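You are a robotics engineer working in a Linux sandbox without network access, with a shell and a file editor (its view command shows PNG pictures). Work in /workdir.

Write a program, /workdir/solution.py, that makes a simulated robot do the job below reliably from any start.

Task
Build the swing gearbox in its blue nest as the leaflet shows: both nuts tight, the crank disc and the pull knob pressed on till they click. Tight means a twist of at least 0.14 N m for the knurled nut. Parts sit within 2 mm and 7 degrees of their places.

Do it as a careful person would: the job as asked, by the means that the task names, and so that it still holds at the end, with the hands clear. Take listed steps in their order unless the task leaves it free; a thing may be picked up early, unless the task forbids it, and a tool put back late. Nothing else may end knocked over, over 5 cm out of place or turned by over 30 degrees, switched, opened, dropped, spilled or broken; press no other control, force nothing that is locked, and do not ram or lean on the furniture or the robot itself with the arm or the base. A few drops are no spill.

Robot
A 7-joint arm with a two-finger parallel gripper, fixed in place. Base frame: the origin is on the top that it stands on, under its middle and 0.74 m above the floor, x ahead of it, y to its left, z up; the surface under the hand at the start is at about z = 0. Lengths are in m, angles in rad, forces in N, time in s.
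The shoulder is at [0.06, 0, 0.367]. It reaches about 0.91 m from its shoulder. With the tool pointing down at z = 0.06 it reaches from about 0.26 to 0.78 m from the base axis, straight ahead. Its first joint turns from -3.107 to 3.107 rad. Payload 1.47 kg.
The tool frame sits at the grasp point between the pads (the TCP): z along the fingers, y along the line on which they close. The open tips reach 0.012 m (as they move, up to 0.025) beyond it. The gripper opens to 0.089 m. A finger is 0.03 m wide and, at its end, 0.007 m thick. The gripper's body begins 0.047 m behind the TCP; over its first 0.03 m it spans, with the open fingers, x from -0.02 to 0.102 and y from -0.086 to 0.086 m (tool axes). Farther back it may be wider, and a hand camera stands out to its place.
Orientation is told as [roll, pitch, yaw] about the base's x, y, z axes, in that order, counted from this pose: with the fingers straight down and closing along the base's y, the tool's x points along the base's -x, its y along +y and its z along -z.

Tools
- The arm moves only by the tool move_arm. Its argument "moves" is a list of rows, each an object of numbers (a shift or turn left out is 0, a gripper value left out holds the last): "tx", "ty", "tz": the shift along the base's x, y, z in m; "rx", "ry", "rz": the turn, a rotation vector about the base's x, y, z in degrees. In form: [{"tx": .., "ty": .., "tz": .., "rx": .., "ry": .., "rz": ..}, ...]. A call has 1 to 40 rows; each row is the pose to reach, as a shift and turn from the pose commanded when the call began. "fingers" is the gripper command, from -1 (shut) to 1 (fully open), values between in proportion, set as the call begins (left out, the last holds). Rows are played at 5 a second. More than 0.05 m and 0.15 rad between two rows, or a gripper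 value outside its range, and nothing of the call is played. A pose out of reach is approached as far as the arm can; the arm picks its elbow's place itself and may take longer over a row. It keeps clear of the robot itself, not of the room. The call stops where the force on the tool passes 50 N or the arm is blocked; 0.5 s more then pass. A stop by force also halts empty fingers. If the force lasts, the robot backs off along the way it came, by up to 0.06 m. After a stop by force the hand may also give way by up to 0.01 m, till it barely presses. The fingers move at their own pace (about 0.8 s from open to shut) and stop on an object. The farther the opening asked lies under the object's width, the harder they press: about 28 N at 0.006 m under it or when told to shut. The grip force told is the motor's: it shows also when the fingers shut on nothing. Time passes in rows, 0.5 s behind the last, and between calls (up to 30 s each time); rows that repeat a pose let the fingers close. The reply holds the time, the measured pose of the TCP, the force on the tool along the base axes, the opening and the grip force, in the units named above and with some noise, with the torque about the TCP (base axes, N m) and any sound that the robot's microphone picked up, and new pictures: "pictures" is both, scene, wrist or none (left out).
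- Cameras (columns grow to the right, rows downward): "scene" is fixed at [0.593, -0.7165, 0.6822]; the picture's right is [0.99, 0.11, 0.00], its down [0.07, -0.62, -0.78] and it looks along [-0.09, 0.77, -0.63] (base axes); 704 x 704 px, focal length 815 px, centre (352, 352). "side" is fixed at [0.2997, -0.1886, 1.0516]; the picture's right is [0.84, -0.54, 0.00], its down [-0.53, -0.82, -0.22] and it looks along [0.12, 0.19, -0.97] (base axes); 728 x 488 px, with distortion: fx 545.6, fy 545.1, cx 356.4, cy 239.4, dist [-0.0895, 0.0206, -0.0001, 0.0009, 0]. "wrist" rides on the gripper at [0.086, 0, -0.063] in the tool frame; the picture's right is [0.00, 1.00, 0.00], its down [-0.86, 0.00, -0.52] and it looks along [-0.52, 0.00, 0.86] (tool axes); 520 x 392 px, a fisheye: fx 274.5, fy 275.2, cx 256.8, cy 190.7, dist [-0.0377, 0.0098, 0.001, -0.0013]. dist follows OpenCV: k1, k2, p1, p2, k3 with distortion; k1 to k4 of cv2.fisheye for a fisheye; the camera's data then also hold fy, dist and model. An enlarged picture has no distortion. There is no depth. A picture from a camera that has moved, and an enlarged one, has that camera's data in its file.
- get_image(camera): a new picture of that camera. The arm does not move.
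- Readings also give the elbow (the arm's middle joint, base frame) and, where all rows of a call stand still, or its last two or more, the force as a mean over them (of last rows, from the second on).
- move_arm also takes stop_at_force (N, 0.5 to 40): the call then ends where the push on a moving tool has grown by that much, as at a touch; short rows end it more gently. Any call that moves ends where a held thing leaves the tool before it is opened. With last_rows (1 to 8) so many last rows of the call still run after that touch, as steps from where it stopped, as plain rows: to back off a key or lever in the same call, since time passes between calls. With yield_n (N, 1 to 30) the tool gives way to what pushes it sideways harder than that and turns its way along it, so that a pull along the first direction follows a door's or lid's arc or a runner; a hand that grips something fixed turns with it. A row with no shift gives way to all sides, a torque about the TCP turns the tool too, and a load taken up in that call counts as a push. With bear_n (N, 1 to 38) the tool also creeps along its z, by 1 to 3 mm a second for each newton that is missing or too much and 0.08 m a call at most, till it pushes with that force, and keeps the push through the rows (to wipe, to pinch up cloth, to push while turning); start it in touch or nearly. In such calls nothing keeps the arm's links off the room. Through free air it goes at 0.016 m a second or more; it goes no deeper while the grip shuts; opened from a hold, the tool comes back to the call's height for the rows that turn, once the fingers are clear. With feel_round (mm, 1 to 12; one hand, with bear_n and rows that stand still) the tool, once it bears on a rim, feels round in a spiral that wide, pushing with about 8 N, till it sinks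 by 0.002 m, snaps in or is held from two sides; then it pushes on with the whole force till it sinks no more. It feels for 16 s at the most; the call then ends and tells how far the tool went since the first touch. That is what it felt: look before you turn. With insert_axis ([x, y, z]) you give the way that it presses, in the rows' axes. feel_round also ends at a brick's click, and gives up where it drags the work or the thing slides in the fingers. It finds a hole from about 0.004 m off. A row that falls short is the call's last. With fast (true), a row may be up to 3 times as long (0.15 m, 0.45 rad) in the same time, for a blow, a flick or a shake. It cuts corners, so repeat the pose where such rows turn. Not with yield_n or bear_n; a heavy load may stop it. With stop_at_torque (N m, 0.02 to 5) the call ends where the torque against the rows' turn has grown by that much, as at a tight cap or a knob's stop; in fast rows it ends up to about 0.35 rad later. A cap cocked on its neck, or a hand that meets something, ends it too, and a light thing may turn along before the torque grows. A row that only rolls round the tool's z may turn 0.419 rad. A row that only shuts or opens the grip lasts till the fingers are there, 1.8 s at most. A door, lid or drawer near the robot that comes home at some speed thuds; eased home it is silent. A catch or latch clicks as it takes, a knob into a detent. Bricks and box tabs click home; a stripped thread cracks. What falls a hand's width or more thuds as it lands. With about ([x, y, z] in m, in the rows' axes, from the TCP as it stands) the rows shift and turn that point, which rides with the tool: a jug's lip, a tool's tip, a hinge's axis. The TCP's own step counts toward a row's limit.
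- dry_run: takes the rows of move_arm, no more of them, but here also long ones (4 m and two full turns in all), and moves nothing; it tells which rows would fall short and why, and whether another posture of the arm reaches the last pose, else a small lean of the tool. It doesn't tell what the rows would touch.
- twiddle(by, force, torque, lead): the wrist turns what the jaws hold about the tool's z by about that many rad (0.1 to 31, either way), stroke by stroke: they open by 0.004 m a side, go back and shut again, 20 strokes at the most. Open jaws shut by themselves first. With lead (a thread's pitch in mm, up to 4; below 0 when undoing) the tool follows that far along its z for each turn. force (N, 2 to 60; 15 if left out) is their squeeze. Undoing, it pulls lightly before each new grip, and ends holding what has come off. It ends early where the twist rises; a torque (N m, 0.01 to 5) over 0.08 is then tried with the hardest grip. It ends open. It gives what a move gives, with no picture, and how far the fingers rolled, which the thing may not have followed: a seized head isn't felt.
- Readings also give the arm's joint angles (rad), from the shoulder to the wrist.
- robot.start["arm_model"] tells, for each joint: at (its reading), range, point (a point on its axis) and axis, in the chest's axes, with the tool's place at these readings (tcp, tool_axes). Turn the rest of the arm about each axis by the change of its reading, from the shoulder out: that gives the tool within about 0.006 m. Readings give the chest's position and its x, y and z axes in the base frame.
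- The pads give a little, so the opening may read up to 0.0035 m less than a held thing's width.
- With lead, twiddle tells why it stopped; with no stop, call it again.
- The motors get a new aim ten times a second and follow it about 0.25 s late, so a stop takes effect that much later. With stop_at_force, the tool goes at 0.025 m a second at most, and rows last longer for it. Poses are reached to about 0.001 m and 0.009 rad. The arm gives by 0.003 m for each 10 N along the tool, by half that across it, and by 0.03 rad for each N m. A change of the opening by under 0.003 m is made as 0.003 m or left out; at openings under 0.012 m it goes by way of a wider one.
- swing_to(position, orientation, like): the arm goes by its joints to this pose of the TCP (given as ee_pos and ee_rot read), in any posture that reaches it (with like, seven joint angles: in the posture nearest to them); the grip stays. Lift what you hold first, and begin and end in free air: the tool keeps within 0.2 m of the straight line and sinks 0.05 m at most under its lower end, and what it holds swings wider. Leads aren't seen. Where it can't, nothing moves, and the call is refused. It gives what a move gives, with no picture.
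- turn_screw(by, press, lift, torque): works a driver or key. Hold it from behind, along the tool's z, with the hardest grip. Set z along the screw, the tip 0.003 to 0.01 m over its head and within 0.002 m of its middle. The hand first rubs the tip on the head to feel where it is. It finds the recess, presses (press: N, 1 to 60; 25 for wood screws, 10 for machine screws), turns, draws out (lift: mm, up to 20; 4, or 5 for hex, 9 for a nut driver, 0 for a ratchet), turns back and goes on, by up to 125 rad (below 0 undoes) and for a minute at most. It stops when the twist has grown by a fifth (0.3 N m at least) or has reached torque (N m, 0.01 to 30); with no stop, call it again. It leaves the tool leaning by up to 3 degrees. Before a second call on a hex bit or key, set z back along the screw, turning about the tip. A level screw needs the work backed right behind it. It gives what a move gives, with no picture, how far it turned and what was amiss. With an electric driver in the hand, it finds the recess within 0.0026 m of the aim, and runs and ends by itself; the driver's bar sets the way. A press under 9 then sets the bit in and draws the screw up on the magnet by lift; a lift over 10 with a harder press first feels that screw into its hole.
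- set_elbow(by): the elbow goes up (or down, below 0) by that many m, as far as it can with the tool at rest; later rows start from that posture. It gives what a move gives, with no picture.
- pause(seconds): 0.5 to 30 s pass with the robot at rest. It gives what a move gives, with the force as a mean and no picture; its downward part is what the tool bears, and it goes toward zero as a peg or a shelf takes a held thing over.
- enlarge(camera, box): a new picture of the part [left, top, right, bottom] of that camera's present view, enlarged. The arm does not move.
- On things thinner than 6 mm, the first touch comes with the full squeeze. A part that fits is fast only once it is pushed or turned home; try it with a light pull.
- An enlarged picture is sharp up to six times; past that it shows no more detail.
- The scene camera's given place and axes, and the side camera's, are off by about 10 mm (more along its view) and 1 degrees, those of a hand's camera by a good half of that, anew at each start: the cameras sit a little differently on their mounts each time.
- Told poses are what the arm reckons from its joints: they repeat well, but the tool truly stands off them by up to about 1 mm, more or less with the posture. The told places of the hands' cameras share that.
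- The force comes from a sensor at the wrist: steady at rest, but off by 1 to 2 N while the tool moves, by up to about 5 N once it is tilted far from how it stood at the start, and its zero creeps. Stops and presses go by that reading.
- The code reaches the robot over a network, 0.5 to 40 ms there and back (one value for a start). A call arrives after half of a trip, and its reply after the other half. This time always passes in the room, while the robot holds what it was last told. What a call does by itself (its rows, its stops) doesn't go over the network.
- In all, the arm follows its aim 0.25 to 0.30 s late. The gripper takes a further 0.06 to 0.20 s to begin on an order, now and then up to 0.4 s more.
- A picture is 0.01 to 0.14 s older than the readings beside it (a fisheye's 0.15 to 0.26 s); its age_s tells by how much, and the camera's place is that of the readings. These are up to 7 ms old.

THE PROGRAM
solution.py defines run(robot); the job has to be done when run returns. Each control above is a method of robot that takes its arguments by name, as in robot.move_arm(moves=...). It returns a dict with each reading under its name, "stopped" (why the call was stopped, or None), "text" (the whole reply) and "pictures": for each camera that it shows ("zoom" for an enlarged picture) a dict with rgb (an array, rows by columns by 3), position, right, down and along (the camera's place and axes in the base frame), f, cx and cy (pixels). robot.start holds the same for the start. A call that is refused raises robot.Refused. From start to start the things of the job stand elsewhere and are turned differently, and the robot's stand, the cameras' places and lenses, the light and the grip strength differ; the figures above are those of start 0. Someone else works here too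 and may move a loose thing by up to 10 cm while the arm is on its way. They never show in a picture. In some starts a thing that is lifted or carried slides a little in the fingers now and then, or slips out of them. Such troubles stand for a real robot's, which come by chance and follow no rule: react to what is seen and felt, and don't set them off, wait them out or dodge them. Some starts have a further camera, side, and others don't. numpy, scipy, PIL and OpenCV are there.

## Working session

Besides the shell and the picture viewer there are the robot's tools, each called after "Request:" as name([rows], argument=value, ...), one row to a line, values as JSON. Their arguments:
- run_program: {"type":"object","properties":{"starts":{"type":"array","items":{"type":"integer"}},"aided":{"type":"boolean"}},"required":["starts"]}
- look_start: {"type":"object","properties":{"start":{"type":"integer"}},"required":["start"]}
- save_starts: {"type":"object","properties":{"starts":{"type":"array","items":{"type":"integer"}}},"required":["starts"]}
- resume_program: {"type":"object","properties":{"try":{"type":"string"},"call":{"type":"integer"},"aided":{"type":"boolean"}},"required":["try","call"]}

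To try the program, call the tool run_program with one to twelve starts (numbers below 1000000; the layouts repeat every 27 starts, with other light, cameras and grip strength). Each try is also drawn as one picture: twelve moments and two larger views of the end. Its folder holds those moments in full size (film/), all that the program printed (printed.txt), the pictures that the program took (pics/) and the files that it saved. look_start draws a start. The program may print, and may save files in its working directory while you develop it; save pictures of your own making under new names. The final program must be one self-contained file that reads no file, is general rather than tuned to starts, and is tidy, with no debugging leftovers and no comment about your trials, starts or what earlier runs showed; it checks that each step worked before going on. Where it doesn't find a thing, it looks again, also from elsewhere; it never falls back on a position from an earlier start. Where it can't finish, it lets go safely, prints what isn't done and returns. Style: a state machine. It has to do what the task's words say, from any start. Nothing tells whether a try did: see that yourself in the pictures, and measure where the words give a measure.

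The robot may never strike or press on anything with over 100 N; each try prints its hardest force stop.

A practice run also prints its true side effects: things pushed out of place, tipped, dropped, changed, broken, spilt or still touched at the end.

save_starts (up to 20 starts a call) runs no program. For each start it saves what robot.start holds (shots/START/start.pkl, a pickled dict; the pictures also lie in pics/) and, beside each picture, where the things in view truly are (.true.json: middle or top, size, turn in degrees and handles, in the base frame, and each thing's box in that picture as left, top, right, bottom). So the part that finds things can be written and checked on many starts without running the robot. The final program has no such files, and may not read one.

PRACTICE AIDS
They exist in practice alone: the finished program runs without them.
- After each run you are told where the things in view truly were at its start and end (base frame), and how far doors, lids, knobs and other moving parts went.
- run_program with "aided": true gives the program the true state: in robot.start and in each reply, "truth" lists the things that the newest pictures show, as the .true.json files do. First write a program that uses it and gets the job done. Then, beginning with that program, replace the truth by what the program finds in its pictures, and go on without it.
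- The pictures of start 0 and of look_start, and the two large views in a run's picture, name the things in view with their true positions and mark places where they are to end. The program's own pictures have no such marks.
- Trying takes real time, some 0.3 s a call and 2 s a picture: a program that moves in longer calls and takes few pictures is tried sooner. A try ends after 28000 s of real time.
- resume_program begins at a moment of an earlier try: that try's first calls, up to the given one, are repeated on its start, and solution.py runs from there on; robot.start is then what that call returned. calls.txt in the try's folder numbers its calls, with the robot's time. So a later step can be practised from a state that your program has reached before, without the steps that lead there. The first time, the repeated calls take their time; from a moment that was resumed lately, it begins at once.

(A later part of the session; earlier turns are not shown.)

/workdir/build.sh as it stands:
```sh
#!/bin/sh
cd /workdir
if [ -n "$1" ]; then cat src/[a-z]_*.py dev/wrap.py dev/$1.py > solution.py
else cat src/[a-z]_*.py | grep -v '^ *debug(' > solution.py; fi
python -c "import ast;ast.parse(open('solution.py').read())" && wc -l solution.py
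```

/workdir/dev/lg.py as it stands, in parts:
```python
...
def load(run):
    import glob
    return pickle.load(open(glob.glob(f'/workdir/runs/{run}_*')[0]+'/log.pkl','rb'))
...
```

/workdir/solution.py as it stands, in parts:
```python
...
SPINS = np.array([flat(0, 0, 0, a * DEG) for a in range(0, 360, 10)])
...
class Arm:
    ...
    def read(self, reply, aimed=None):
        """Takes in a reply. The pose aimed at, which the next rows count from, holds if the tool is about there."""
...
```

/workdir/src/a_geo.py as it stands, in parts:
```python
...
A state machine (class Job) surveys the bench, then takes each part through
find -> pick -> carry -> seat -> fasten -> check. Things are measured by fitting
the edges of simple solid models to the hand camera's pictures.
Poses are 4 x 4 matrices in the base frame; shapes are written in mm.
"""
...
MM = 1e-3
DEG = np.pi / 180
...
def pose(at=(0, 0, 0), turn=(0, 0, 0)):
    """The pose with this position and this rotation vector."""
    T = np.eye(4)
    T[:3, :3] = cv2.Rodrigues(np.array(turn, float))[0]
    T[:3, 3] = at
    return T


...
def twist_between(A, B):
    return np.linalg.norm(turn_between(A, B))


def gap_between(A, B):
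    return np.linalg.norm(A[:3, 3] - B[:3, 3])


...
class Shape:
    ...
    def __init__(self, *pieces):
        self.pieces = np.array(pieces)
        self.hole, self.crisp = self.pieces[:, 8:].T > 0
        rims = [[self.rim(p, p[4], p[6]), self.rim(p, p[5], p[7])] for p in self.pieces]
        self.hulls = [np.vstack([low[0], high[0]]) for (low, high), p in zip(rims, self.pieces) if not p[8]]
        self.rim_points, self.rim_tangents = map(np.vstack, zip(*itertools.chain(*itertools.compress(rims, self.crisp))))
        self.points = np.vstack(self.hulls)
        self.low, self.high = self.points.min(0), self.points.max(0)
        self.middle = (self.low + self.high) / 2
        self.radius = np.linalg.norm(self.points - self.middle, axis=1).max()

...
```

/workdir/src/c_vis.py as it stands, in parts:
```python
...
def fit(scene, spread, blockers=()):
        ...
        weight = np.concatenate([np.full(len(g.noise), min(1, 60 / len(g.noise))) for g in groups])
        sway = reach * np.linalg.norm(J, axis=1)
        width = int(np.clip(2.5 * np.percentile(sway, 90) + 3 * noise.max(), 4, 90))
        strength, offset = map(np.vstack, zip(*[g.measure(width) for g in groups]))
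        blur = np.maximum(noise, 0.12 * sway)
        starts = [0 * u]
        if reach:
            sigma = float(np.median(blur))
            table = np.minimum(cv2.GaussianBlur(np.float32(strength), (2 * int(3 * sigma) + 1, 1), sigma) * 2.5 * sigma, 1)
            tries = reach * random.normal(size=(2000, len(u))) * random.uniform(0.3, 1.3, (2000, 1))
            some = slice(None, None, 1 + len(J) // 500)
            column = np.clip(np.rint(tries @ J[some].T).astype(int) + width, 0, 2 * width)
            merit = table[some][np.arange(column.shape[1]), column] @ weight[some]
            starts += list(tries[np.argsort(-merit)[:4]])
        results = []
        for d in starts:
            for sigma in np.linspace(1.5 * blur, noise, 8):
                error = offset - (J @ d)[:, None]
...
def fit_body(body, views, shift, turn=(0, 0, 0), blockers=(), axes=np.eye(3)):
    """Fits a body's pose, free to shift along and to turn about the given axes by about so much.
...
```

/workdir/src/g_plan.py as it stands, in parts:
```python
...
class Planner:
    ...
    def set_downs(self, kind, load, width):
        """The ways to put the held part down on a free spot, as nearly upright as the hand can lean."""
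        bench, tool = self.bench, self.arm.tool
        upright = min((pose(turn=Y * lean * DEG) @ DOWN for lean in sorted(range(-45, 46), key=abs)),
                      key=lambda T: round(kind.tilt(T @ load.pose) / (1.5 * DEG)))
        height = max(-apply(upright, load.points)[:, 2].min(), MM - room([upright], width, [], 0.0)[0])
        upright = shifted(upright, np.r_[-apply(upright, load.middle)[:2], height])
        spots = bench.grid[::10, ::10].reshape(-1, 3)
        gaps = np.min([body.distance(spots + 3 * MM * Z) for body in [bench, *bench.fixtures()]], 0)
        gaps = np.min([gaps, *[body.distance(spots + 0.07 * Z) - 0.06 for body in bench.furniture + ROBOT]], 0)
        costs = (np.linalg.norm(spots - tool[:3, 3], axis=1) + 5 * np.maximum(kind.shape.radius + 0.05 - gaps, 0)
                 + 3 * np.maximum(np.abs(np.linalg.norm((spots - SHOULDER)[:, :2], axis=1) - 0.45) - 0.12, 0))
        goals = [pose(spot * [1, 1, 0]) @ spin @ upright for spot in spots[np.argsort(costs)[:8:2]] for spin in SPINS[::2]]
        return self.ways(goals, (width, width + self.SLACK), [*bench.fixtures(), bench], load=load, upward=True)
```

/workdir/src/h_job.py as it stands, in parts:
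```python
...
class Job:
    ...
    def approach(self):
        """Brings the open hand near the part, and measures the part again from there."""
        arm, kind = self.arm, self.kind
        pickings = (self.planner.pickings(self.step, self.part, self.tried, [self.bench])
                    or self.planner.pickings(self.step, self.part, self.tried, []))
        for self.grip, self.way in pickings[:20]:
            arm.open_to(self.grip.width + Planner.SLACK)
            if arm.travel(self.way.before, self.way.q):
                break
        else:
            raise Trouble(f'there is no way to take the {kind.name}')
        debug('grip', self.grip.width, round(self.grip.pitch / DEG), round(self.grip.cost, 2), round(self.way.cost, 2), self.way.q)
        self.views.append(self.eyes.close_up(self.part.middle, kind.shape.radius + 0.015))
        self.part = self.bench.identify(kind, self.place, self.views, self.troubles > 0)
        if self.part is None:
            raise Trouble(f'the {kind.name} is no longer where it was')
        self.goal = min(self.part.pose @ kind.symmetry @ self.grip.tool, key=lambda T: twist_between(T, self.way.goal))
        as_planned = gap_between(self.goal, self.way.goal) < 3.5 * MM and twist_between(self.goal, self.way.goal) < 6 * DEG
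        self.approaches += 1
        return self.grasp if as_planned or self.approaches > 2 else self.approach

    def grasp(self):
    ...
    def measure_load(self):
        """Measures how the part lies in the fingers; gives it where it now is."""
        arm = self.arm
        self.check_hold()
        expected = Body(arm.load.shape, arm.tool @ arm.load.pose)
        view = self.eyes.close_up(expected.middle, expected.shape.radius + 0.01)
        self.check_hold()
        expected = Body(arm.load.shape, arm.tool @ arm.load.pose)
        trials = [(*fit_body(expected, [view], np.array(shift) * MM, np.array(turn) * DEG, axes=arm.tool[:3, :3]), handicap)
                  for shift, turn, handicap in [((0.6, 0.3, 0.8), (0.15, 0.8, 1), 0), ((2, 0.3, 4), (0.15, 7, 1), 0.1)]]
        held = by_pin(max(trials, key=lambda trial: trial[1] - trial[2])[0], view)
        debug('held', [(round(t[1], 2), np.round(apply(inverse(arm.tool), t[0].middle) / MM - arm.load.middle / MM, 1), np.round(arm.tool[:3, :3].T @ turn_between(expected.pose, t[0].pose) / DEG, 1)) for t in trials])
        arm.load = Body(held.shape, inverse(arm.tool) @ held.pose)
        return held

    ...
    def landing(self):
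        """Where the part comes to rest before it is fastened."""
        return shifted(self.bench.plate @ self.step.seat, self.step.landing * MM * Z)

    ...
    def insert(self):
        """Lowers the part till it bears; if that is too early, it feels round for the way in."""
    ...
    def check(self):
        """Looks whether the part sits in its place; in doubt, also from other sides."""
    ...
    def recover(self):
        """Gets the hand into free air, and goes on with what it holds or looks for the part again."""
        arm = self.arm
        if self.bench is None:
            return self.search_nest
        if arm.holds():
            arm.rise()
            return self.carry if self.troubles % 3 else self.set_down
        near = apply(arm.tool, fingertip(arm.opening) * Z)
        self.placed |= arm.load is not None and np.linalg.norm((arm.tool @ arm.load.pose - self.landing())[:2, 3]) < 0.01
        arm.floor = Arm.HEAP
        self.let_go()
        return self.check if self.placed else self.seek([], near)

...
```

```bash
cd /workdir && cat > /tmp/e.py <<'E'
import sys; sys.path.insert(0,'dev'); from sub import sub
sub('a_geo.py',[('''        self.rim_points, self.rim_tangents = map(np.vstack, zip(*itertools.chain(*itertools.compress(rims, self.crisp))))
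''','''        crisp_rims = itertools.chain(*itertools.compress(rims, self.crisp))
        self.rim_points, self.rim_tangents = map(np.vstack, zip(*crisp_rims))
'''),('''find -> pick -> carry -> seat -> fasten -> check. Things are measured by fitting
the edges of simple solid models to the hand camera's pictures.
''','''find -> approach -> grasp -> carry -> aim -> insert -> tighten or press -> check;
whatever goes wrong leads to recover. Things are measured by fitting the edges
of simple solid models to the hand camera's pictures.
''')])
sub('c_vis.py',[('''            table = np.minimum(cv2.GaussianBlur(np.float32(strength), (2 * int(3 * sigma) + 1, 1), sigma) * 2.5 * sigma, 1)
''','''            table = cv2.GaussianBlur(np.float32(strength), (2 * int(3 * sigma) + 1, 1), sigma)
            table = np.minimum(table * 2.5 * sigma, 1)
''')])
sub('g_plan.py',[('''        goals = [pose(spot * [1, 1, 0]) @ spin @ upright for spot in spots[np.argsort(costs)[:8:2]] for spin in SPINS[::2]]
''','''        goals = [pose(spot * [1, 1, 0]) @ spin @ upright
                 for spot in spots[np.argsort(costs)[:8:2]] for spin in SPINS[::2]]
''')])
sub('h_job.py',[('''        as_planned = gap_between(self.goal, self.way.goal) < 3.5 * MM and twist_between(self.goal, self.way.goal) < 6 * DEG
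        self.approaches += 1
        return self.grasp if as_planned or self.approaches > 2 else self.approach
''','''        moved = gap_between(self.goal, self.way.goal) > 3.5 * MM or twist_between(self.goal, self.way.goal) > 6 * DEG
        self.approaches += 1
        return self.approach if moved and self.approaches < 3 else self.grasp
'''),('''        trials = [(*fit_body(expected, [view], np.array(shift) * MM, np.array(turn) * DEG, axes=arm.tool[:3, :3]), handicap)
''','''        axes = arm.tool[:3, :3]
        trials = [(*fit_body(expected, [view], np.array(shift) * MM, np.array(turn) * DEG, axes=axes), handicap)
'''),('''        self.placed |= arm.load is not None and np.linalg.norm((arm.tool @ arm.load.pose - self.landing())[:2, 3]) < 0.01
''','''        if arm.load is not None and np.linalg.norm((arm.tool @ arm.load.pose - self.landing())[:2, 3]) < 0.01:
            self.placed = True
''')])
E
python /tmp/e.py; ./build.sh; awk 'length>120{print FILENAME": "FNR": "length}' solution.py; python -m pyflakes solution.py 2>&1 | head; python - <<'E'
import ast,re,collections
s=open('/workdir/solution.py').read(); t=ast.parse(s)
names=set()
for n in ast.walk(t):
    if isinstance(n,(ast.FunctionDef,ast.ClassDef)): names.add(n.name)
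    if isinstance(n,ast.Name) and isinstance(n.ctx,ast.Store): names.add(n.id)
    if isinstance(n,ast.Attribute) and isinstance(n.ctx,ast.Store): names.add(n.attr)
    if isinstance(n,ast.arg): names.add(n.arg)
c=collections.Counter(re.findall(r'\w+',s))
print([n for n in names if c[n]<2])
E
sed -n 120,300p src/c_vis.py
```

```text
1953 solution.py
python3.13: No module named pyflakes
[]
        column, row = np.moveaxis(np.clip(np.rint(pixels), 0, self.size - 1).astype(int), -1, 0)
        return image[row, column] * self.inside(pixels, 0)

    def patches(self, mask, height, closing=1):
        """The connected patches of a mask, as they would lie on a level plane."""
        mask = cv2.morphologyEx(np.uint8(mask), cv2.MORPH_CLOSE, np.ones((2 * closing + 1,) * 2))
        mat = self.mask('mat')
        found = []
        for contour in cv2.findContours(mask, cv2.RETR_EXTERNAL, cv2.CHAIN_APPROX_NONE)[0]:
            if len(contour) < 8:
                continue
            border = np.float32(self.ground(contour[:, 0], height)[:, :2] / MM)
            (x, y), sides, angle = cv2.minAreaRect(border)
            area = cv2.drawContours(np.zeros_like(mask), [contour], 0, 1, -1)
            ring = cv2.dilate(area, np.ones((11, 11))) > cv2.dilate(area, np.ones((5, 5)))
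            found.append(Patch(flat(x * MM, y * MM, height, (angle + 90 * (sides[1] > sides[0])) * DEG),
                               max(sides) * MM, min(sides) * MM, area > 0, mat[ring].mean() if ring.any() else 0.0))
        return found

    def contrasts(self, pixels, normals, width, run):
        """Colour steps along each normal, averaged over a run of edge: their strengths and offsets."""
        offsets = np.arange(-width - 2, width + 3)
        across = pixels[:, None] + offsets[:, None] * normals[:, None]
        tangents = normals[:, None, ::-1] * [1, -1]
        profile = np.mean([cv2.remap(self.smooth, np.float32(across + s * run * tangents), None, cv2.INTER_LINEAR,
                                     borderMode=cv2.BORDER_REPLICATE) for s in np.linspace(-1, 1, 7)], 0)
        change = profile[:, 2:] - profile[:, :-2]
        step = np.sqrt((change ** 2).mean(2) + 4 * change.var(2))
        before, here, after = step[:, :-2], step[:, 1:-1], step[:, 2:]
        contrast = here / (profile[:, 2:-2].mean(2) + 40)
        strength = ((here >= before) & (here > after)) * contrast ** 2 / (contrast ** 2 + 0.05 ** 2)
        shift = np.clip((after - before) / (2 * (2 * here - before - after) + 1e-6), -0.5, 0.5)
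        return strength, offsets[2:-2] + shift


class Edges:
    """The visible edges of a body in a view, and how they move with the unknowns of a fit."""

    def __init__(self, view, body, blockers, places):
        eye = inverse(places[0])[:3, 3]
        points, tangents = body.shape.edges(eye)
        pixels = view.pixels(apply(places[0], points))
        keep = view.inside(pixels) & (apply(places[0], points)[:, 2] > 0.01)
        keep[keep] = ~view.hidden(apply(body.pose, points[keep]),
                                  [body] + [b for b in blockers if b.shape is not body.shape])
        points, tangents, self.pixels = points[keep], tangents[keep], pixels[keep]
        self.normals = unit(view.pixels(apply(places[0], points + 1e-4 * tangents)) - self.pixels)[:, ::-1] * [1, -1]
        self.motion = np.stack([((view.pixels(apply(T, points)) - self.pixels) * self.normals).sum(1)
                                for T in places[1:]], 1)
        self.view, self.scale = view, view.scale(body.middle)
        self.noise = np.full(len(points), np.hypot(0.6, 0.12 * MM * self.scale))

    def measure(self, width):
        return self.view.contrasts(self.pixels, self.normals, width, max(1.5, 0.9 * MM * self.scale))


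def fit(scene, spread, blockers=()):
    """Finds the unknowns x for which the edges of scene(x) lie on edges in the pictures.

    scene(x) lists (view, camera pose, body); spread is how far from 0 each unknown may well be.
    Gives x and the share of the edges that were found.
    """
    spread = np.asarray(spread, float)
    random, u, support = np.random.default_rng(0), np.zeros(len(spread)), 0.0
    for reach in (1.0, 0.2, 0.0):
        trials = [scene((u + d) * spread) for d in np.vstack([0 * u, 0.02 * np.eye(len(u))])]
        groups = [Edges(sights[0][0], sights[0][2], list(blockers), [inverse(eye) @ b.pose for _, eye, b in sights])
                  for sights in zip(*trials)]
        groups = [g for g in groups if len(g.pixels) > 5]
        if not groups:
            return u * spread, 0.0
        J = np.vstack([g.motion for g in groups]) / 0.02
        noise = np.concatenate([g.noise for g in groups])
        weight = np.concatenate([np.full(len(g.noise), min(1, 60 / len(g.noise))) for g in groups])
        sway = reach * np.linalg.norm(J, axis=1)
        width = int(np.clip(2.5 * np.percentile(sway, 90) + 3 * noise.max(), 4, 90))
        strength, offset = map(np.vstack, zip(*[g.measure(width) for g in groups]))
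        blur = np.maximum(noise, 0.12 * sway)
        starts = [0 * u]
        if reach:
            sigma = float(np.median(blur))
            table = cv2.GaussianBlur(np.float32(strength), (2 * int(3 * sigma) + 1, 1), sigma)
            table = np.minimum(table * 2.5 * sigma, 1)
            tries = reach * random.normal(size=(2000, len(u))) * random.uniform(0.3, 1.3, (2000, 1))
            some = slice(None, None, 1 + len(J) // 500)
            column = np.clip(np.rint(tries @ J[some].T).astype(int) + width, 0, 2 * width)
            merit = table[some][np.arange(column.shape[1]), column] @ weight[some]
            starts += list(tries[np.argsort(-merit)[:4]])
        results = []
        for d in starts:
            for sigma in np.linspace(1.5 * blur, noise, 8):
                error = offset - (J @ d)[:, None]
                likely = strength ** 2 * np.exp(-0.5 * (error / sigma[:, None]) ** 2)
                total = likely.sum(1) + 1e-9
                w = weight * total / (total + 0.15) / sigma ** 2
                pull = J.T @ (w * (likely * error).sum(1) / total) - (u + d)
                d = d + np.linalg.solve(J.T @ (w[:, None] * J) + np.eye(len(u)), pull)
            found = (strength * np.exp(-0.5 * ((offset - (J @ d)[:, None]) / (1.5 * noise[:, None])) ** 2)).max(1)
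            results.append((found @ weight - 0.25 * (u + d) @ (u + d), found @ weight / weight.sum(), d))
        _, support, d = max(results, key=lambda result: result[0])
        u = u + d
    return u * spread, support


def fit_body(body, views, shift, turn=(0, 0, 0), blockers=(), axes=np.eye(3)):
    """Fits a body's pose, free to shift along and to turn about the given axes by about so much.

    The pose is as the last view has it; the cameras of the others may be a little off against that.
    """
    def moved(x):
        return Body(body.shape, shifted(turned(body.pose, axes @ x[3:6], body.middle), axes @ x[:3]))

    def scene(x):
        trial, drifts = moved(x), np.r_[x[6:], 0, 0, 0].reshape(-1, 3)
        return [(view, shifted(view.eye, drift), trial) for view, drift in zip(views, drifts)]

    x, support = fit(scene, np.r_[shift, turn, [0.4 * MM] * 3 * (len(views) - 1)], blockers)
    return moved(x), support


def fit_best(shape, guesses, *how):
    """The best of the fits that begin at these poses."""
    return max((fit_body(Body(shape, guess), *how) for guess in guesses), key=lambda result: result[1])


def by_label(body, views):
    """The body; if it is the cover, with its top up and its label at the end where the views are redder."""
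    def redness(T):
        return sum(view.sample(view.tint[..., 0], apply(T, ON_LABEL)).mean() for view in views)

    top_up = turned(body.pose, body.pose[:3, 0] * np.pi * (body.pose[2, 2] < 0), body.middle)
    return Body(COVER, max(top_up @ SPINS[::18], key=redness)) if body.shape is COVER else body


def by_pin(body, view):
    """The body; if it is the crank disc and about upright, turned so that its pin is where the view shows it."""
    if body.shape is not DISC or body.pose[2, 2] < 0.5:
        return body
    steel = view.clear() & ~view.mask('red')
    top = (CRANK_PIN.points + CRANK_PIN.middle) * [0.5, 0.5, 0] + CRANK_PIN.high * Z
    trials = [fit_body(Body(CRANK_PIN, T), [view], np.array([0.4, 0.7, 0.3]) * MM, axes=T[:3, :3])
              for T in body.pose @ SPINS]
    pin, _ = max(trials, key=lambda trial: trial[1] + 0.5 * view.sample(steel, apply(trial[0].pose, top)).mean())
    x, y, _ = apply(inverse(body.pose), pin.middle)
    return Body(DISC, body.pose @ flat(0, 0, 0, np.arctan2(y, x)))


def find_nest(views):
    """The pose of the blue patch most like the nest, but for half a turn; or None."""
    found = []
    for view in views:
        for patch in view.patches(view.mask('blue'), 10 * MM):
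            misfit = abs(np.log(patch.length / 0.175 + 1e-9)) + abs(np.log(patch.width / 0.09 + 1e-9))
            if misfit < 0.8 and patch.on_mat > 0.3 and np.linalg.norm((patch.pose[:3, 3] - SHOULDER)[:2]) < 0.85:
                found.append((misfit - 0.3 * patch.on_mat, shifted(patch.pose, -10 * MM * Z)))
    return min(found, key=lambda item: item[0])[1] if found else None


def find_leaflet(views, nest):
    """The leaflet's pose, from the line where its paper meets the mat behind the nest; or None."""
    xs = np.linspace(-205, 205, 28)
    paper = [(x, 6, 6) for x in xs] + [(x, 6, 6) for x in (-205, -198, 198, 205) for _ in range(3)]
    mat = [(x, -8, 0) for x in xs] + [(x, 2, 0) for x in (-222, -215, 215, 222) for _ in range(3)]
    points, sign = np.array(paper + mat) * MM, np.repeat([1, -1], len(paper))
    images = [cv2.blur(np.float32(1 - 2 * view.mask('mat')) * view.clear(ROBOT), (3, 3)) for view in views]
    random, best, spread = np.random.default_rng(0), np.array([0, 0.17, 0]), np.array([0.2, 0.1, 0.22])
    for count in (5000, 1200, 500):
        x, y, yaw = (best + spread * random.uniform(-1, 1, (count, 3))).T[..., None]
        at = apply(nest, np.stack([x + np.cos(yaw) * points[:, 0] - np.sin(yaw) * points[:, 1],
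                                   y + np.sin(yaw) * points[:, 0] + np.cos(yaw) * points[:, 1],
                                   0 * x + points[:, 2]], -1))
        seen = np.clip(sum(view.sample(image, at) for view, image in zip(views, images)), -1, 1)
        merit = (seen * sign).mean(1)
        best, spread = np.c_[x, y, yaw][merit.argmax()], spread * [0.35, 0.15, 0.2]
    if merit.max() < 0.6:
        return None
    board = Body(LEAFLET.shape, nest @ flat(best[0], best[1], 0, best[2]) @ LEAFLET.pose)
    board, _ = fit_body(board, views, (4 * MM, 2 * MM, 0.1 * MM), (0, 0, 0.7 * DEG), ROBOT, nest[:3, :3])
    return board.pose @ inverse(LEAFLET.pose)
```

```bash
cd /workdir && sed -i 's/^WHICH = .*/WHICH = [(0, 2, 4), (1, 3, 4), (2, 4), (3, 4), (4, 6), (1, 7)]/' dev/r9.py && ./build.sh r9
```

```text
2029 solution.py
```

Request:
run_program(starts=[351,354,358,360,362,364,366,367,369,372,374,376], aided=true)

```text
start 351: the program ran to its end; ended at 311 s after 221 calls; force stops 0; side effects: none; picture: runs/027_start351/film.png
truly, at the start (base frame, m): crank gear middle [0.134, 0.306, 0.017], turned 113.0 degrees; idler gear middle [0.558, 0.048, 0.01], turned -163.0 degrees; worm gear middle [0.378, 0.227, 0.018], turned -152.0 degrees; steel worm middle [0.496, -0.132, 0.004], turned 13.0 degrees; gearbox cover middle [0.619, -0.117, 0.014], turned 134.0 degrees; knurled nut middle [0.6, -0.188, 0.006], turned 2.0 degrees; knurled nut middle [0.758, -0.168, 0.006], turned 60.0 degrees; crank disc middle [0.452, -0.078, 0.009], turned -66.0 degrees; pull knob middle [0.516, -0.295, 0.01], turned -53.0 degrees; gearbox leaflet middle [0.584, 0.261, 0.133], turned -34.0 degrees; gearbox plate middle [0.443, 0.03, 0.028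], turned -39.0 degrees
truly, at the end (base frame, m): crank gear middle [0.463, 0.014, 0.031], turned 104.0 degrees; idler gear middle [0.443, 0.03, 0.024], turned -77.0 degrees; worm gear middle [0.423, 0.047, 0.032], turned 157.0 degrees; steel worm middle [0.409, 0.058, 0.028], turned -39.0 degrees; gearbox cover middle [0.444, 0.03, 0.028], turned -39.0 degrees; knurled nut middle [0.6, -0.188, 0.006], turned 2.0 degrees; knurled nut middle [0.758, -0.168, 0.006], turned 60.0 degrees; crank disc middle [0.452, -0.078, 0.009], turned -66.0 degrees; pull knob middle [0.516, -0.295, 0.01], turned -53.0 degrees; gearbox plate middle [0.443, 0.03, 0.028], turned -39.0 degrees; gearbox leaflet middle [0.584, 0.261, 0.133], turned -34.0 degrees
DROP yellow idler gear [-16.  -0.] [([-10, -2, 29], 43)]
insert: the yellow idler gear slipped out of the fingers
carry: stopped on the way: the held thing left the tool; the commanded pose is now the measured one
DROP cover [  8. -14.] [([25, -6, 39], 11)]
insert: the cover slipped out of the fingers
The gearbox is built.

start 354: the program ran to its end; ended at 407 s after 258 calls; force stops 0; side effects: none; picture: runs/027_start354/film.png
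truly, at the start (base frame, m): crank gear middle [0.356, 0.399, 0.017], turned -80.0 degrees; idler gear middle [0.27, 0.407, 0.01], turned 132.0 degrees; worm gear middle [0.183, 0.457, 0.018], turned -171.0 degrees; steel worm middle [0.105, 0.392, 0.006], turned -159.0 degrees; gearbox cover middle [0.607, 0.417, 0.014], turned -23.0 degrees; knurled nut middle [0.509, 0.285, 0.006], turned -176.0 degrees; knurled nut middle [0.301, 0.22, 0.006], turned -22.0 degrees; crank disc middle [0.513, 0.208, 0.009], turned 137.0 degrees; pull knob middle [0.468, 0.274, 0.01], turned -165.0 degrees; gearbox leaflet middle [0.351, 0.589, 0.133], turned 0.0 degrees; gearbox plate middle [0.336, 0.302, 0.028], turned 0.0 degrees
truly, at the end (base frame, m): crank gear middle [0.362, 0.301, 0.031], turned -90.0 degrees; idler gear middle [0.336, 0.301, 0.024], turned 93.0 degrees; worm gear middle [0.31, 0.302, 0.032], turned -68.0 degrees; steel worm middle [0.291, 0.302, 0.028], turned 0.0 degrees; gearbox cover middle [0.335, 0.301, 0.028], turned 0.0 degrees; knurled nut middle [0.509, 0.285, 0.006], turned -176.0 degrees; knurled nut middle [0.301, 0.22, 0.006], turned -22.0 degrees; crank disc middle [0.513, 0.208, 0.009], turned 137.0 degrees; pull knob middle [0.468, 0.274, 0.01], turned -165.0 degrees; gearbox plate middle [0.336, 0.301, 0.028], turned 0.0 degrees; gearbox leaflet middle [0.351, 0.589, 0.133], turned 0.0 degrees
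carry: stopped on the way: the held thing left the tool; the commanded pose is now the measured one
DROP black crank gear [ 4. 11.] [([24, 20, 38], 30)]
insert: the black crank gear slipped out of the fingers
DROP white gear [-3.  0.] [([-39, 1, 44], 23)]
insert: the white gear slipped out of the fingers
check: the white gear does not sit in its place
DROP cover [-14.  -8.] [([-12, -20, 39], 20)]
insert: the cover slipped out of the fingers
The gearbox is built.

start 358: the program ran to its end; ended at 424 s after 290 calls; force stops 0; side effects: none; picture: runs/027_start358/film.png
truly, at the start (base frame, m): crank gear middle [0.302, -0.116, 0.017], turned 162.0 degrees; idler gear middle [0.376, -0.007, 0.01], turned -20.0 degrees; worm gear middle [0.177, 0.165, 0.018], turned 92.0 degrees; steel worm middle [0.222, -0.315, 0.01], turned -1.0 degrees; gearbox cover middle [0.04, -0.527, 0.014], turned 156.0 degrees; knurled nut middle [0.327, -0.258, 0.006], turned 28.0 degrees; knurled nut middle [0.273, -0.422, 0.006], turned -36.0 degrees; crank disc middle [-0.024, -0.209, 0.009], turned -171.0 degrees; pull knob middle [0.123, -0.437, 0.01], turned -84.0 degrees; gearbox leaflet middle [0.473, -0.284, 0.133], turned -93.0 degrees; gearbox plate middle [0.202, -0.218, 0.028], turned -96.0 degrees
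truly, at the end (base frame, m): crank gear middle [0.199, -0.244, 0.031], turned -123.0 degrees; idler gear middle [0.201, -0.218, 0.024], turned -120.0 degrees; worm gear middle [0.204, -0.192, 0.032], turned -13.0 degrees; steel worm middle [0.206, -0.173, 0.028], turned -94.0 degrees; gearbox cover middle [0.202, -0.217, 0.028], turned -96.0 degrees; knurled nut middle [0.327, -0.258, 0.006], turned 28.0 degrees; knurled nut middle [0.273, -0.422, 0.006], turned -36.0 degrees; crank disc middle [-0.024, -0.209, 0.009], turned -171.0 degrees; pull knob middle [0.123, -0.437, 0.01], turned -84.0 degrees; gearbox plate middle [0.202, -0.218, 0.028], turned -96.0 degrees; gearbox leaflet middle [0.473, -0.284, 0.133], turned -93.0 degrees
aim: the steel worm lies askew in the fingers
DROP black crank gear [1. 2.] [([12, 4, 39], 44)]
insert: the black crank gear slipped out of the fingers
check: the black crank gear does not sit in its place
DROP white gear [3. 2.] [([-37, 8, 44], 21)]
insert: the white gear slipped out of the fingers
check: the white gear does not sit in its place
DROP cover [  5. -14.] [([13, 20, 41], 13)]
insert: the cover slipped out of the fingers
The gearbox is built.

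start 360: the program ran to its end; ended at 312 s after 212 calls; force stops 0; side effects: none; picture: runs/027_start360/film.png
truly, at the start (base frame, m): crank gear middle [0.404, -0.157, 0.017], turned 112.0 degrees; idler gear middle [0.407, -0.257, 0.01], turned -57.0 degrees; worm gear middle [0.317, 0.051, 0.018], turned 105.0 degrees; steel worm middle [0.481, -0.09, 0.004], turned 147.0 degrees; gearbox cover middle [0.378, -0.535, 0.014], turned 35.0 degrees; knurled nut middle [0.283, -0.222, 0.006], turned 131.0 degrees; knurled nut middle [0.221, -0.581, 0.006], turned -68.0 degrees; crank disc middle [0.316, -0.704, 0.009], turned -108.0 degrees; pull knob middle [0.282, -0.503, 0.01], turned -2.0 degrees; gearbox leaflet middle [0.569, -0.33, 0.133], turned -90.0 degrees
truly, at the end (base frame, m): crank gear middle [0.288, -0.363, 0.031], turned 46.0 degrees; idler gear middle [0.288, -0.337, 0.024], turned -99.0 degrees; worm gear middle [0.288, -0.311, 0.032], turned 129.0 degrees; steel worm middle [0.288, -0.292, 0.028], turned 91.0 degrees; gearbox cover middle [0.288, -0.338, 0.028], turned -89.0 degrees; knurled nut middle [0.283, -0.222, 0.006], turned 131.0 degrees; knurled nut middle [0.221, -0.581, 0.006], turned -68.0 degrees; crank disc middle [0.316, -0.704, 0.009], turned -108.0 degrees; pull knob middle [0.282, -0.503, 0.01], turned -2.0 degrees; gearbox plate middle [0.288, -0.337, 0.028], turned -89.0 degrees; gearbox leaflet middle [0.569, -0.33, 0.133], turned -90.0 degrees
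aim: the steel worm lies askew in the fingers
aim: the steel worm lies askew in the fingers
DROP black crank gear [ 0. -1.] [([25, -1, 30], 0)]
insert: the black crank gear slipped out of the fingers
DROP white gear [-15.  -6.] [([-30, -24, 32], 35)]
insert: the white gear slipped out of the fingers
DROP cover [ 1. -0.] [([0, -1, 27], 0)]
insert: the cover slipped out of the fingers
The gearbox is built.

start 362: the program crashed; ended at 81 s after 23 calls; force stops 0; side effects: none; picture: runs/027_start362/film.png
truly, at the start (base frame, m): crank gear middle [0.356, -0.019, 0.017], turned 80.0 degrees; idler gear middle [0.323, -0.244, 0.01], turned 59.0 degrees; worm gear middle [0.232, 0.167, 0.018], turned 168.0 degrees; steel worm middle [0.15, -0.177, 0.004], turned 110.0 degrees; gearbox cover middle [0.274, -0.516, 0.014], turned -125.0 degrees; knurled nut middle [0.21, -0.412, 0.006], turned 138.0 degrees; knurled nut middle [0.031, -0.229, 0.006], turned 3.0 degrees; crank disc middle [0.138, -0.291, 0.009], turned -65.0 degrees; pull knob middle [0.082, -0.388, 0.01], turned -46.0 degrees; gearbox leaflet middle [0.488, -0.153, 0.133], turned -96.0 degrees; gearbox plate middle [0.219, -0.164, 0.028], turned -97.0 degrees
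truly, at the end (base frame, m): crank gear middle [0.356, -0.019, 0.017], turned 80.0 degrees; idler gear middle [0.323, -0.244, 0.01], turned 59.0 degrees; worm gear middle [0.232, 0.167, 0.018], turned 168.0 degrees; steel worm middle [0.15, -0.177, 0.004], turned 110.0 degrees; gearbox cover middle [0.274, -0.516, 0.014], turned -125.0 degrees; knurled nut middle [0.21, -0.412, 0.006], turned 138.0 degrees; knurled nut middle [0.031, -0.229, 0.006], turned 3.0 degrees; crank disc middle [0.138, -0.291, 0.009], turned -65.0 degrees; pull knob middle [0.082, -0.388, 0.01], turned -46.0 degrees; gearbox plate middle [0.219, -0.164, 0.028], turned -97.0 degrees; gearbox leaflet middle [0.488, -0.153, 0.133], turned -96.0 degrees
survey: there is no way to a good view
search_nest: there is no way to a good view
search_nest: there is no way to a good view
search_nest: there is no way to a good view
search_nest: there is no way to a good view
search_nest: there is no way to a good view
search_nest: there is no way to a good view
search_nest: there is no way to a good view
search_nest: there is no way to a good view
search_nest: there is no way to a good view
search_nest: there is no way to a good view
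search_nest: there is no way to a good view
search_nest: there is no way to a good view
search_nest: there is no way to a good view
search_nest: there is no way to a good view
search_nest: there is no way to a good view
search_nest: there is no way to a good view
search_nest: there is no way to a good view
search_nest: there is no way to a good view
search_nest: there is no way to a good view
Not done: steel worm, black crank gear, yellow idler gear, white gear, cover, knurled nut, knurled nut, pull knob, crank disc
Traceback (most recent call last):
  File "solution.py", line 2025, in run
    c = apply(job.bench.plate, 0.02 * Z)
              ^^^^^^^^^^^^^^^
AttributeError: 'NoneType' object has no attribute 'plate'

start 364: the program ran to its end; ended at 939 s after 468 calls; force stops 0; side effects: none; picture: runs/027_start364/film.png
truly, at the start (base frame, m): crank gear middle [0.895, -0.032, 0.017], turned -18.0 degrees; idler gear middle [0.755, -0.036, 0.01], turned 125.0 degrees; worm gear middle [0.637, 0.046, 0.018], turned -88.0 degrees; steel worm middle [0.629, 0.203, 0.004], turned 59.0 degrees; gearbox cover middle [0.428, 0.08, 0.014], turned -115.0 degrees; knurled nut middle [0.66, 0.268, 0.006], turned 163.0 degrees; knurled nut middle [0.58, 0.27, 0.006], turned -4.0 degrees; crank disc middle [0.74, 0.235, 0.009], turned -3.0 degrees; pull knob middle [0.592, 0.07, 0.01], turned 12.0 degrees; gearbox plate middle [0.773, 0.079, 0.028], turned 177.0 degrees; gearbox leaflet middle [0.76, -0.199, 0.133], turned 177.0 degrees
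truly, at the end (base frame, m): crank gear middle [0.747, 0.081, 0.031], turned 145.0 degrees; idler gear middle [0.773, 0.08, 0.024], turned 154.0 degrees; worm gear middle [0.799, 0.078, 0.032], turned 135.0 degrees; steel worm middle [0.818, 0.077, 0.028], turned -2.0 degrees; gearbox cover middle [0.773, 0.08, 0.027], turned 177.0 degrees; knurled nut middle [0.783, 0.101, 0.045], turned 174.0 degrees; knurled nut middle [0.725, 0.063, 0.045], turned -74.0 degrees; crank disc middle [0.747, 0.081, 0.049], turned 178.0 degrees; pull knob middle [0.799, 0.078, 0.052], turned 16.0 degrees; gearbox plate middle [0.773, 0.08, 0.028], turned 177.0 degrees; gearbox leaflet middle [0.76, -0.199, 0.133], turned 177.0 degrees
DROP black crank gear [-28.   3.] [([12, -13, 24], 118)]
insert: the black crank gear slipped out of the fingers
approach: the cover is no longer where it was
DROP pull knob [-13.  15.] [([-12, 20, 49], 180)]
insert: the pull knob slipped out of the fingers
TRUE_UP 4.2
The gearbox is built.

start 366: the program ran to its end; ended at 787 s after 451 calls; force stops 0; side effects: none; picture: runs/027_start366/film.png
truly, at the start (base frame, m): crank gear middle [0.021, 0.315, 0.017], turned 110.0 degrees; idler gear middle [0.164, 0.404, 0.01], turned -87.0 degrees; worm gear middle [0.257, 0.296, 0.018], turned -113.0 degrees; steel worm middle [0.299, 0.218, 0.004], turned 74.0 degrees; gearbox cover middle [0.386, 0.173, 0.014], turned -6.0 degrees; knurled nut middle [0.337, 0.28, 0.006], turned 34.0 degrees; knurled nut middle [0.43, -0.069, 0.006], turned 116.0 degrees; crank disc middle [0.319, 0.012, 0.009], turned -7.0 degrees; pull knob middle [0.487, -0.106, 0.01], turned -154.0 degrees; gearbox leaflet middle [0.479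, 0.33, 0.133], turned -41.0 degrees; gearbox plate middle [0.264, 0.141, 0.028], turned -41.0 degrees
truly, at the end (base frame, m): crank gear middle [0.283, 0.124, 0.031], turned 31.0 degrees; idler gear middle [0.264, 0.141, 0.024], turned -178.0 degrees; worm gear middle [0.232, 0.141, 0.029], turned -70.0 degrees; steel worm middle [0.231, 0.171, 0.028], turned -41.0 degrees; gearbox cover middle [0.386, 0.173, 0.014], turned -6.0 degrees; knurled nut middle [0.337, 0.28, 0.006], turned 34.0 degrees; knurled nut middle [0.43, -0.069, 0.006], turned 116.0 degrees; crank disc middle [0.319, 0.012, 0.009], turned -7.0 degrees; pull knob middle [0.487, -0.106, 0.01], turned -154.0 degrees; gearbox plate middle [0.264, 0.141, 0.028], turned -41.0 degrees; gearbox leaflet middle [0.479, 0.33, 0.133], turned -41.0 degrees
approach: the black crank gear is no longer where it was
DROP black crank gear [-31. -14.] [([14, -28, 33], 6)]
insert: the black crank gear slipped out of the fingers
DROP white gear [-3. -4.] [([-24, -21, 29], 76)]
insert: the white gear slipped out of the fingers
check: the white gear does not sit in its place
approach: there is no way to take the white gear
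approach: there is no way to take the white gear
approach: there is no way to take the white gear
approach: there is no way to take the white gear
approach: there is no way to take the white gear
approach: there is no way to take the white gear
approach: there is no way to take the white gear
approach: there is no way to take the white gear
approach: there is no way to take the white gear
approach: there is no way to take the white gear
approach: there is no way to take the white gear
approach: there is no way to take the white gear
approach: there is no way to take the white gear
approach: there is no way to take the white gear
approach: there is no way to take the white gear
approach: there is no way to take the white gear
approach: there is no way to take the white gear
approach: there is no way to take the white gear
Not done: white gear, cover, knurled nut, knurled nut, pull knob, crank disc
END white gear [([-24, -21, 29], 76)]

start 367: the program ran to its end; ended at 555 s after 358 calls; force stops 0; side effects: none; picture: runs/027_start367/film.png
truly, at the start (base frame, m): crank gear middle [0.246, 0.405, 0.017], turned -36.0 degrees; idler gear middle [0.168, 0.421, 0.01], turned 96.0 degrees; worm gear middle [0.067, 0.34, 0.024], turned 74.0 degrees; steel worm middle [0.336, 0.447, 0.004], turned -97.0 degrees; gearbox cover middle [0.658, 0.356, 0.014], turned -135.0 degrees; knurled nut middle [0.332, 0.4, 0.006], turned -91.0 degrees; knurled nut middle [0.367, 0.375, 0.006], turned 5.0 degrees; crank disc middle [0.37, 0.2, 0.009], turned -96.0 degrees; pull knob middle [0.472, 0.265, 0.01], turned 66.0 degrees; gearbox plate middle [0.334, 0.287, 0.028], turned -1.0 degrees
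truly, at the end (base frame, m): crank gear middle [0.36, 0.287, 0.031], turned -46.0 degrees; idler gear middle [0.334, 0.286, 0.024], turned 174.0 degrees; worm gear middle [0.308, 0.287, 0.032], turned 14.0 degrees; steel worm middle [0.289, 0.287, 0.028], turned -1.0 degrees; gearbox cover middle [0.334, 0.287, 0.028], turned -1.0 degrees; knurled nut middle [0.332, 0.4, 0.006], turned -91.0 degrees; knurled nut middle [0.367, 0.375, 0.006], turned 5.0 degrees; crank disc middle [0.37, 0.2, 0.009], turned -96.0 degrees; pull knob middle [0.472, 0.265, 0.01], turned 66.0 degrees; gearbox plate middle [0.334, 0.287, 0.028], turned -1.0 degrees; gearbox leaflet middle [0.337, 0.566, 0.133], turned -1.0 degrees
DROP steel worm [-20. -10.] [([-63, -9, 20], 176)]
insert: the steel worm slipped out of the fingers
approach: the steel worm is no longer where it was
DROP yellow idler gear [34. 10.] [([0, 21, 23], 180)]
insert: the yellow idler gear slipped out of the fingers
DROP cover [1. 3.] [([-1, -1, 33], 6)]
insert: the cover slipped out of the fingers
check: the cover does not sit in its place
look_round: the cover was not found
The gearbox is built.

start 369: the program ran to its end; ended at 260 s after 192 calls; force stops 0; side effects: none; picture: runs/027_start369/film.png
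truly, at the start (base frame, m): crank gear middle [0.435, 0.009, 0.017], turned -45.0 degrees; idler gear middle [0.312, 0.116, 0.01], turned 82.0 degrees; worm gear middle [0.177, 0.208, 0.024], turned 40.0 degrees; steel worm middle [0.396, -0.163, 0.004], turned -121.0 degrees; gearbox cover middle [0.573, -0.209, 0.014], turned 92.0 degrees; knurled nut middle [0.43, -0.102, 0.006], turned 66.0 degrees; knurled nut middle [0.264, -0.178, 0.006], turned 72.0 degrees; crank disc middle [0.411, -0.282, 0.009], turned 14.0 degrees; pull knob middle [0.402, 0.075, 0.01], turned 15.0 degrees; gearbox plate middle [0.309, 0.011, 0.028], turned -49.0 degrees; gearbox leaflet middle [0.514, 0.196, 0.133], turned -52.0 degrees
truly, at the end (base frame, m): crank gear middle [0.326, -0.008, 0.031], turned -35.0 degrees; idler gear middle [0.309, 0.012, 0.024], turned 164.0 degrees; worm gear middle [0.292, 0.031, 0.032], turned -7.0 degrees; steel worm middle [0.28, 0.045, 0.028], turned 131.0 degrees; gearbox cover middle [0.309, 0.011, 0.028], turned -49.0 degrees; knurled nut middle [0.43, -0.102, 0.006], turned 66.0 degrees; knurled nut middle [0.264, -0.178, 0.006], turned 72.0 degrees; crank disc middle [0.411, -0.282, 0.009], turned 14.0 degrees; pull knob middle [0.402, 0.075, 0.01], turned 15.0 degrees; gearbox plate middle [0.309, 0.012, 0.028], turned -49.0 degrees; gearbox leaflet middle [0.514, 0.196, 0.133], turned -52.0 degrees
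approach: the steel worm is no longer where it was
DROP yellow idler gear [2. 2.] [([-10, 9, 26], 31)]
insert: the yellow idler gear slipped out of the fingers
check: the yellow idler gear does not sit in its place
DROP cover [-2.  3.] [([0, -1, 28], 0)]
insert: the cover slipped out of the fingers
The gearbox is built.

start 372: the program ran to its end; ended at 921 s after 513 calls; force stops 0; side effects: none; picture: runs/027_start372/film.png
truly, at the start (base frame, m): crank gear middle [0.509, 0.027, 0.017], turned -124.0 degrees; idler gear middle [0.178, 0.163, 0.01], turned 7.0 degrees; worm gear middle [0.377, 0.109, 0.024], turned -153.0 degrees; steel worm middle [0.296, 0.176, 0.01], turned -116.0 degrees; gearbox cover middle [0.574, -0.227, 0.014], turned -179.0 degrees; knurled nut middle [0.607, -0.112, 0.006], turned 14.0 degrees; knurled nut middle [0.631, -0.075, 0.006], turned 162.0 degrees; crank disc middle [0.561, -0.075, 0.009], turned -24.0 degrees; pull knob middle [0.561, -0.357, 0.01], turned 140.0 degrees; gearbox plate middle [0.448, -0.073, 0.028], turned -48.0 degrees
truly, at the end (base frame, m): crank gear middle [0.509, 0.027, 0.017], turned -124.0 degrees; idler gear middle [0.178, 0.163, 0.01], turned 7.0 degrees; worm gear middle [0.377, 0.109, 0.024], turned -153.0 degrees; steel worm middle [0.356, 0.128, 0.011], turned 30.0 degrees; gearbox cover middle [0.574, -0.227, 0.014], turned -179.0 degrees; knurled nut middle [0.607, -0.112, 0.006], turned 14.0 degrees; knurled nut middle [0.631, -0.075, 0.006], turned 162.0 degrees; crank disc middle [0.561, -0.075, 0.009], turned -24.0 degrees; pull knob middle [0.561, -0.357, 0.01], turned 140.0 degrees; gearbox plate middle [0.448, -0.073, 0.028], turned -48.0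 degrees; gearbox leaflet middle [0.642, 0.133, 0.133], turned -47.0 degrees
carry: stopped on the way: the held thing left the tool; the commanded pose is now the measured one
approach: the steel worm is no longer where it was
grasp: the fingers did not close on the steel worm
approach: the steel worm is no longer where it was
approach: the steel worm is no longer where it was
grasp: the fingers did not close on the steel worm
approach: the steel worm is no longer where it was
grasp: the part would not come up
approach: the steel worm is no longer where it was
approach: the steel worm is no longer where it was
approach: there is no way to take the steel worm
approach: the steel worm is no longer where it was
grasp: the fingers did not close on the steel worm
approach: the steel worm is no longer where it was
approach: the steel worm is no longer where it was
approach: the steel worm is no longer where it was
approach: the steel worm is no longer where it was
grasp: the fingers did not close on the steel worm
grasp: the fingers did not close on the steel worm
approach: the steel worm is no longer where it was
Not done: steel worm, black crank gear, yellow idler gear, white gear, cover, knurled nut, knurled nut, pull knob, crank disc
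END steel worm [([-210, 67, 11], 91)]

start 374: the program ran to its end; ended at 888 s after 458 calls; force stops 0; side effects: none; picture: runs/027_start374/film.png
truly, at the start (base frame, m): crank gear middle [0.515, 0.031, 0.017], turned -106.0 degrees; idler gear middle [0.449, 0.314, 0.01], turned 36.0 degrees; worm gear middle [0.334, 0.326, 0.018], turned 68.0 degrees; steel worm middle [0.396, 0.159, 0.004], turned 2.0 degrees; gearbox cover middle [0.68, -0.334, 0.014], turned 63.0 degrees; knurled nut middle [0.511, -0.17, 0.006], turned 82.0 degrees; knurled nut middle [0.332, -0.116, 0.006], turned -171.0 degrees; crank disc middle [0.629, -0.073, 0.009], turned -133.0 degrees; pull knob middle [0.587, -0.257, 0.01], turned -79.0 degrees; gearbox leaflet middle [0.64, 0.137, 0.133], turned -42.0 degrees; gearbox plate middle [0.439, -0.051, 0.028], turned -45.0 degrees
truly, at the end (base frame, m): crank gear middle [0.457, -0.069, 0.031], turned -120.0 degrees; idler gear middle [0.439, -0.051, 0.024], turned -56.0 degrees; worm gear middle [0.421, -0.032, 0.032], turned -24.0 degrees; gearbox cover middle [0.439, -0.051, 0.027], turned -45.0 degrees; knurled nut middle [0.486, -0.071, 0.045], turned -108.0 degrees; knurled nut middle [0.418, -0.059, 0.045], turned 151.0 degrees; crank disc middle [0.457, -0.069, 0.049], turned -46.0 degrees; pull knob middle [0.421, -0.032, 0.052], turned 1.0 degrees; gearbox plate middle [0.439, -0.051, 0.028], turned -45.0 degrees; gearbox leaflet middle [0.64, 0.137, 0.133], turned -42.0 degrees
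DROP cover [3. 4.] [([0, 12, 42], 34)]
insert: the cover slipped out of the fingers
check: the cover does not sit in its place
look_round: the cover was not found
DROP knurled nut [17. 19.] [([35, 153, 8], 90), ([-10, -21, 45], 0)]
insert: the knurled nut slipped out of the fingers
TRUE_UP 11.3
The gearbox is built.

start 376: the program ran to its end; ended at 279 s after 197 calls; force stops 0; side effects: none; picture: runs/027_start376/film.png
truly, at the start (base frame, m): crank gear middle [0.413, 0.054, 0.017], turned -83.0 degrees; idler gear middle [0.412, -0.072, 0.01], turned 118.0 degrees; worm gear middle [0.363, -0.277, 0.018], turned 10.0 degrees; steel worm middle [0.245, 0.224, 0.004], turned 149.0 degrees; gearbox cover middle [0.367, -0.373, 0.014], turned 172.0 degrees; knurled nut middle [0.294, -0.304, 0.006], turned -154.0 degrees; knurled nut middle [0.462, -0.266, 0.006], turned 170.0 degrees; crank disc middle [0.501, -0.314, 0.009], turned -79.0 degrees; pull knob middle [0.254, -0.035, 0.01], turned -126.0 degrees; gearbox plate middle [0.32, -0.119, 0.028], turned -84.0 degrees; gearbox leaflet middle [0.597, -0.048, 0.133], turned -85.0 degrees
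truly, at the end (base frame, m): crank gear middle [0.322, -0.145, 0.031], turned -92.0 degrees; idler gear middle [0.319, -0.119, 0.024], turned 85.0 degrees; worm gear middle [0.316, -0.093, 0.032], turned -106.0 degrees; steel worm middle [0.315, -0.074, 0.028], turned 96.0 degrees; gearbox cover middle [0.32, -0.119, 0.028], turned -84.0 degrees; knurled nut middle [0.294, -0.304, 0.006], turned -154.0 degrees; knurled nut middle [0.462, -0.266, 0.006], turned 170.0 degrees; crank disc middle [0.501, -0.314, 0.009], turned -79.0 degrees; pull knob middle [0.254, -0.035, 0.01], turned -126.0 degrees; gearbox plate middle [0.319, -0.119, 0.028], turned -84.0 degrees; gearbox leaflet middle [0.597, -0.048, 0.133], turned -85.0 degrees
DROP white gear [-7. -9.] [([-34, -10, 33], 70)]
insert: the white gear slipped out of the fingers
DROP cover [-1. -3.] [([0, 1, 28], 0)]
insert: the cover slipped out of the fingers
The gearbox is built.
```

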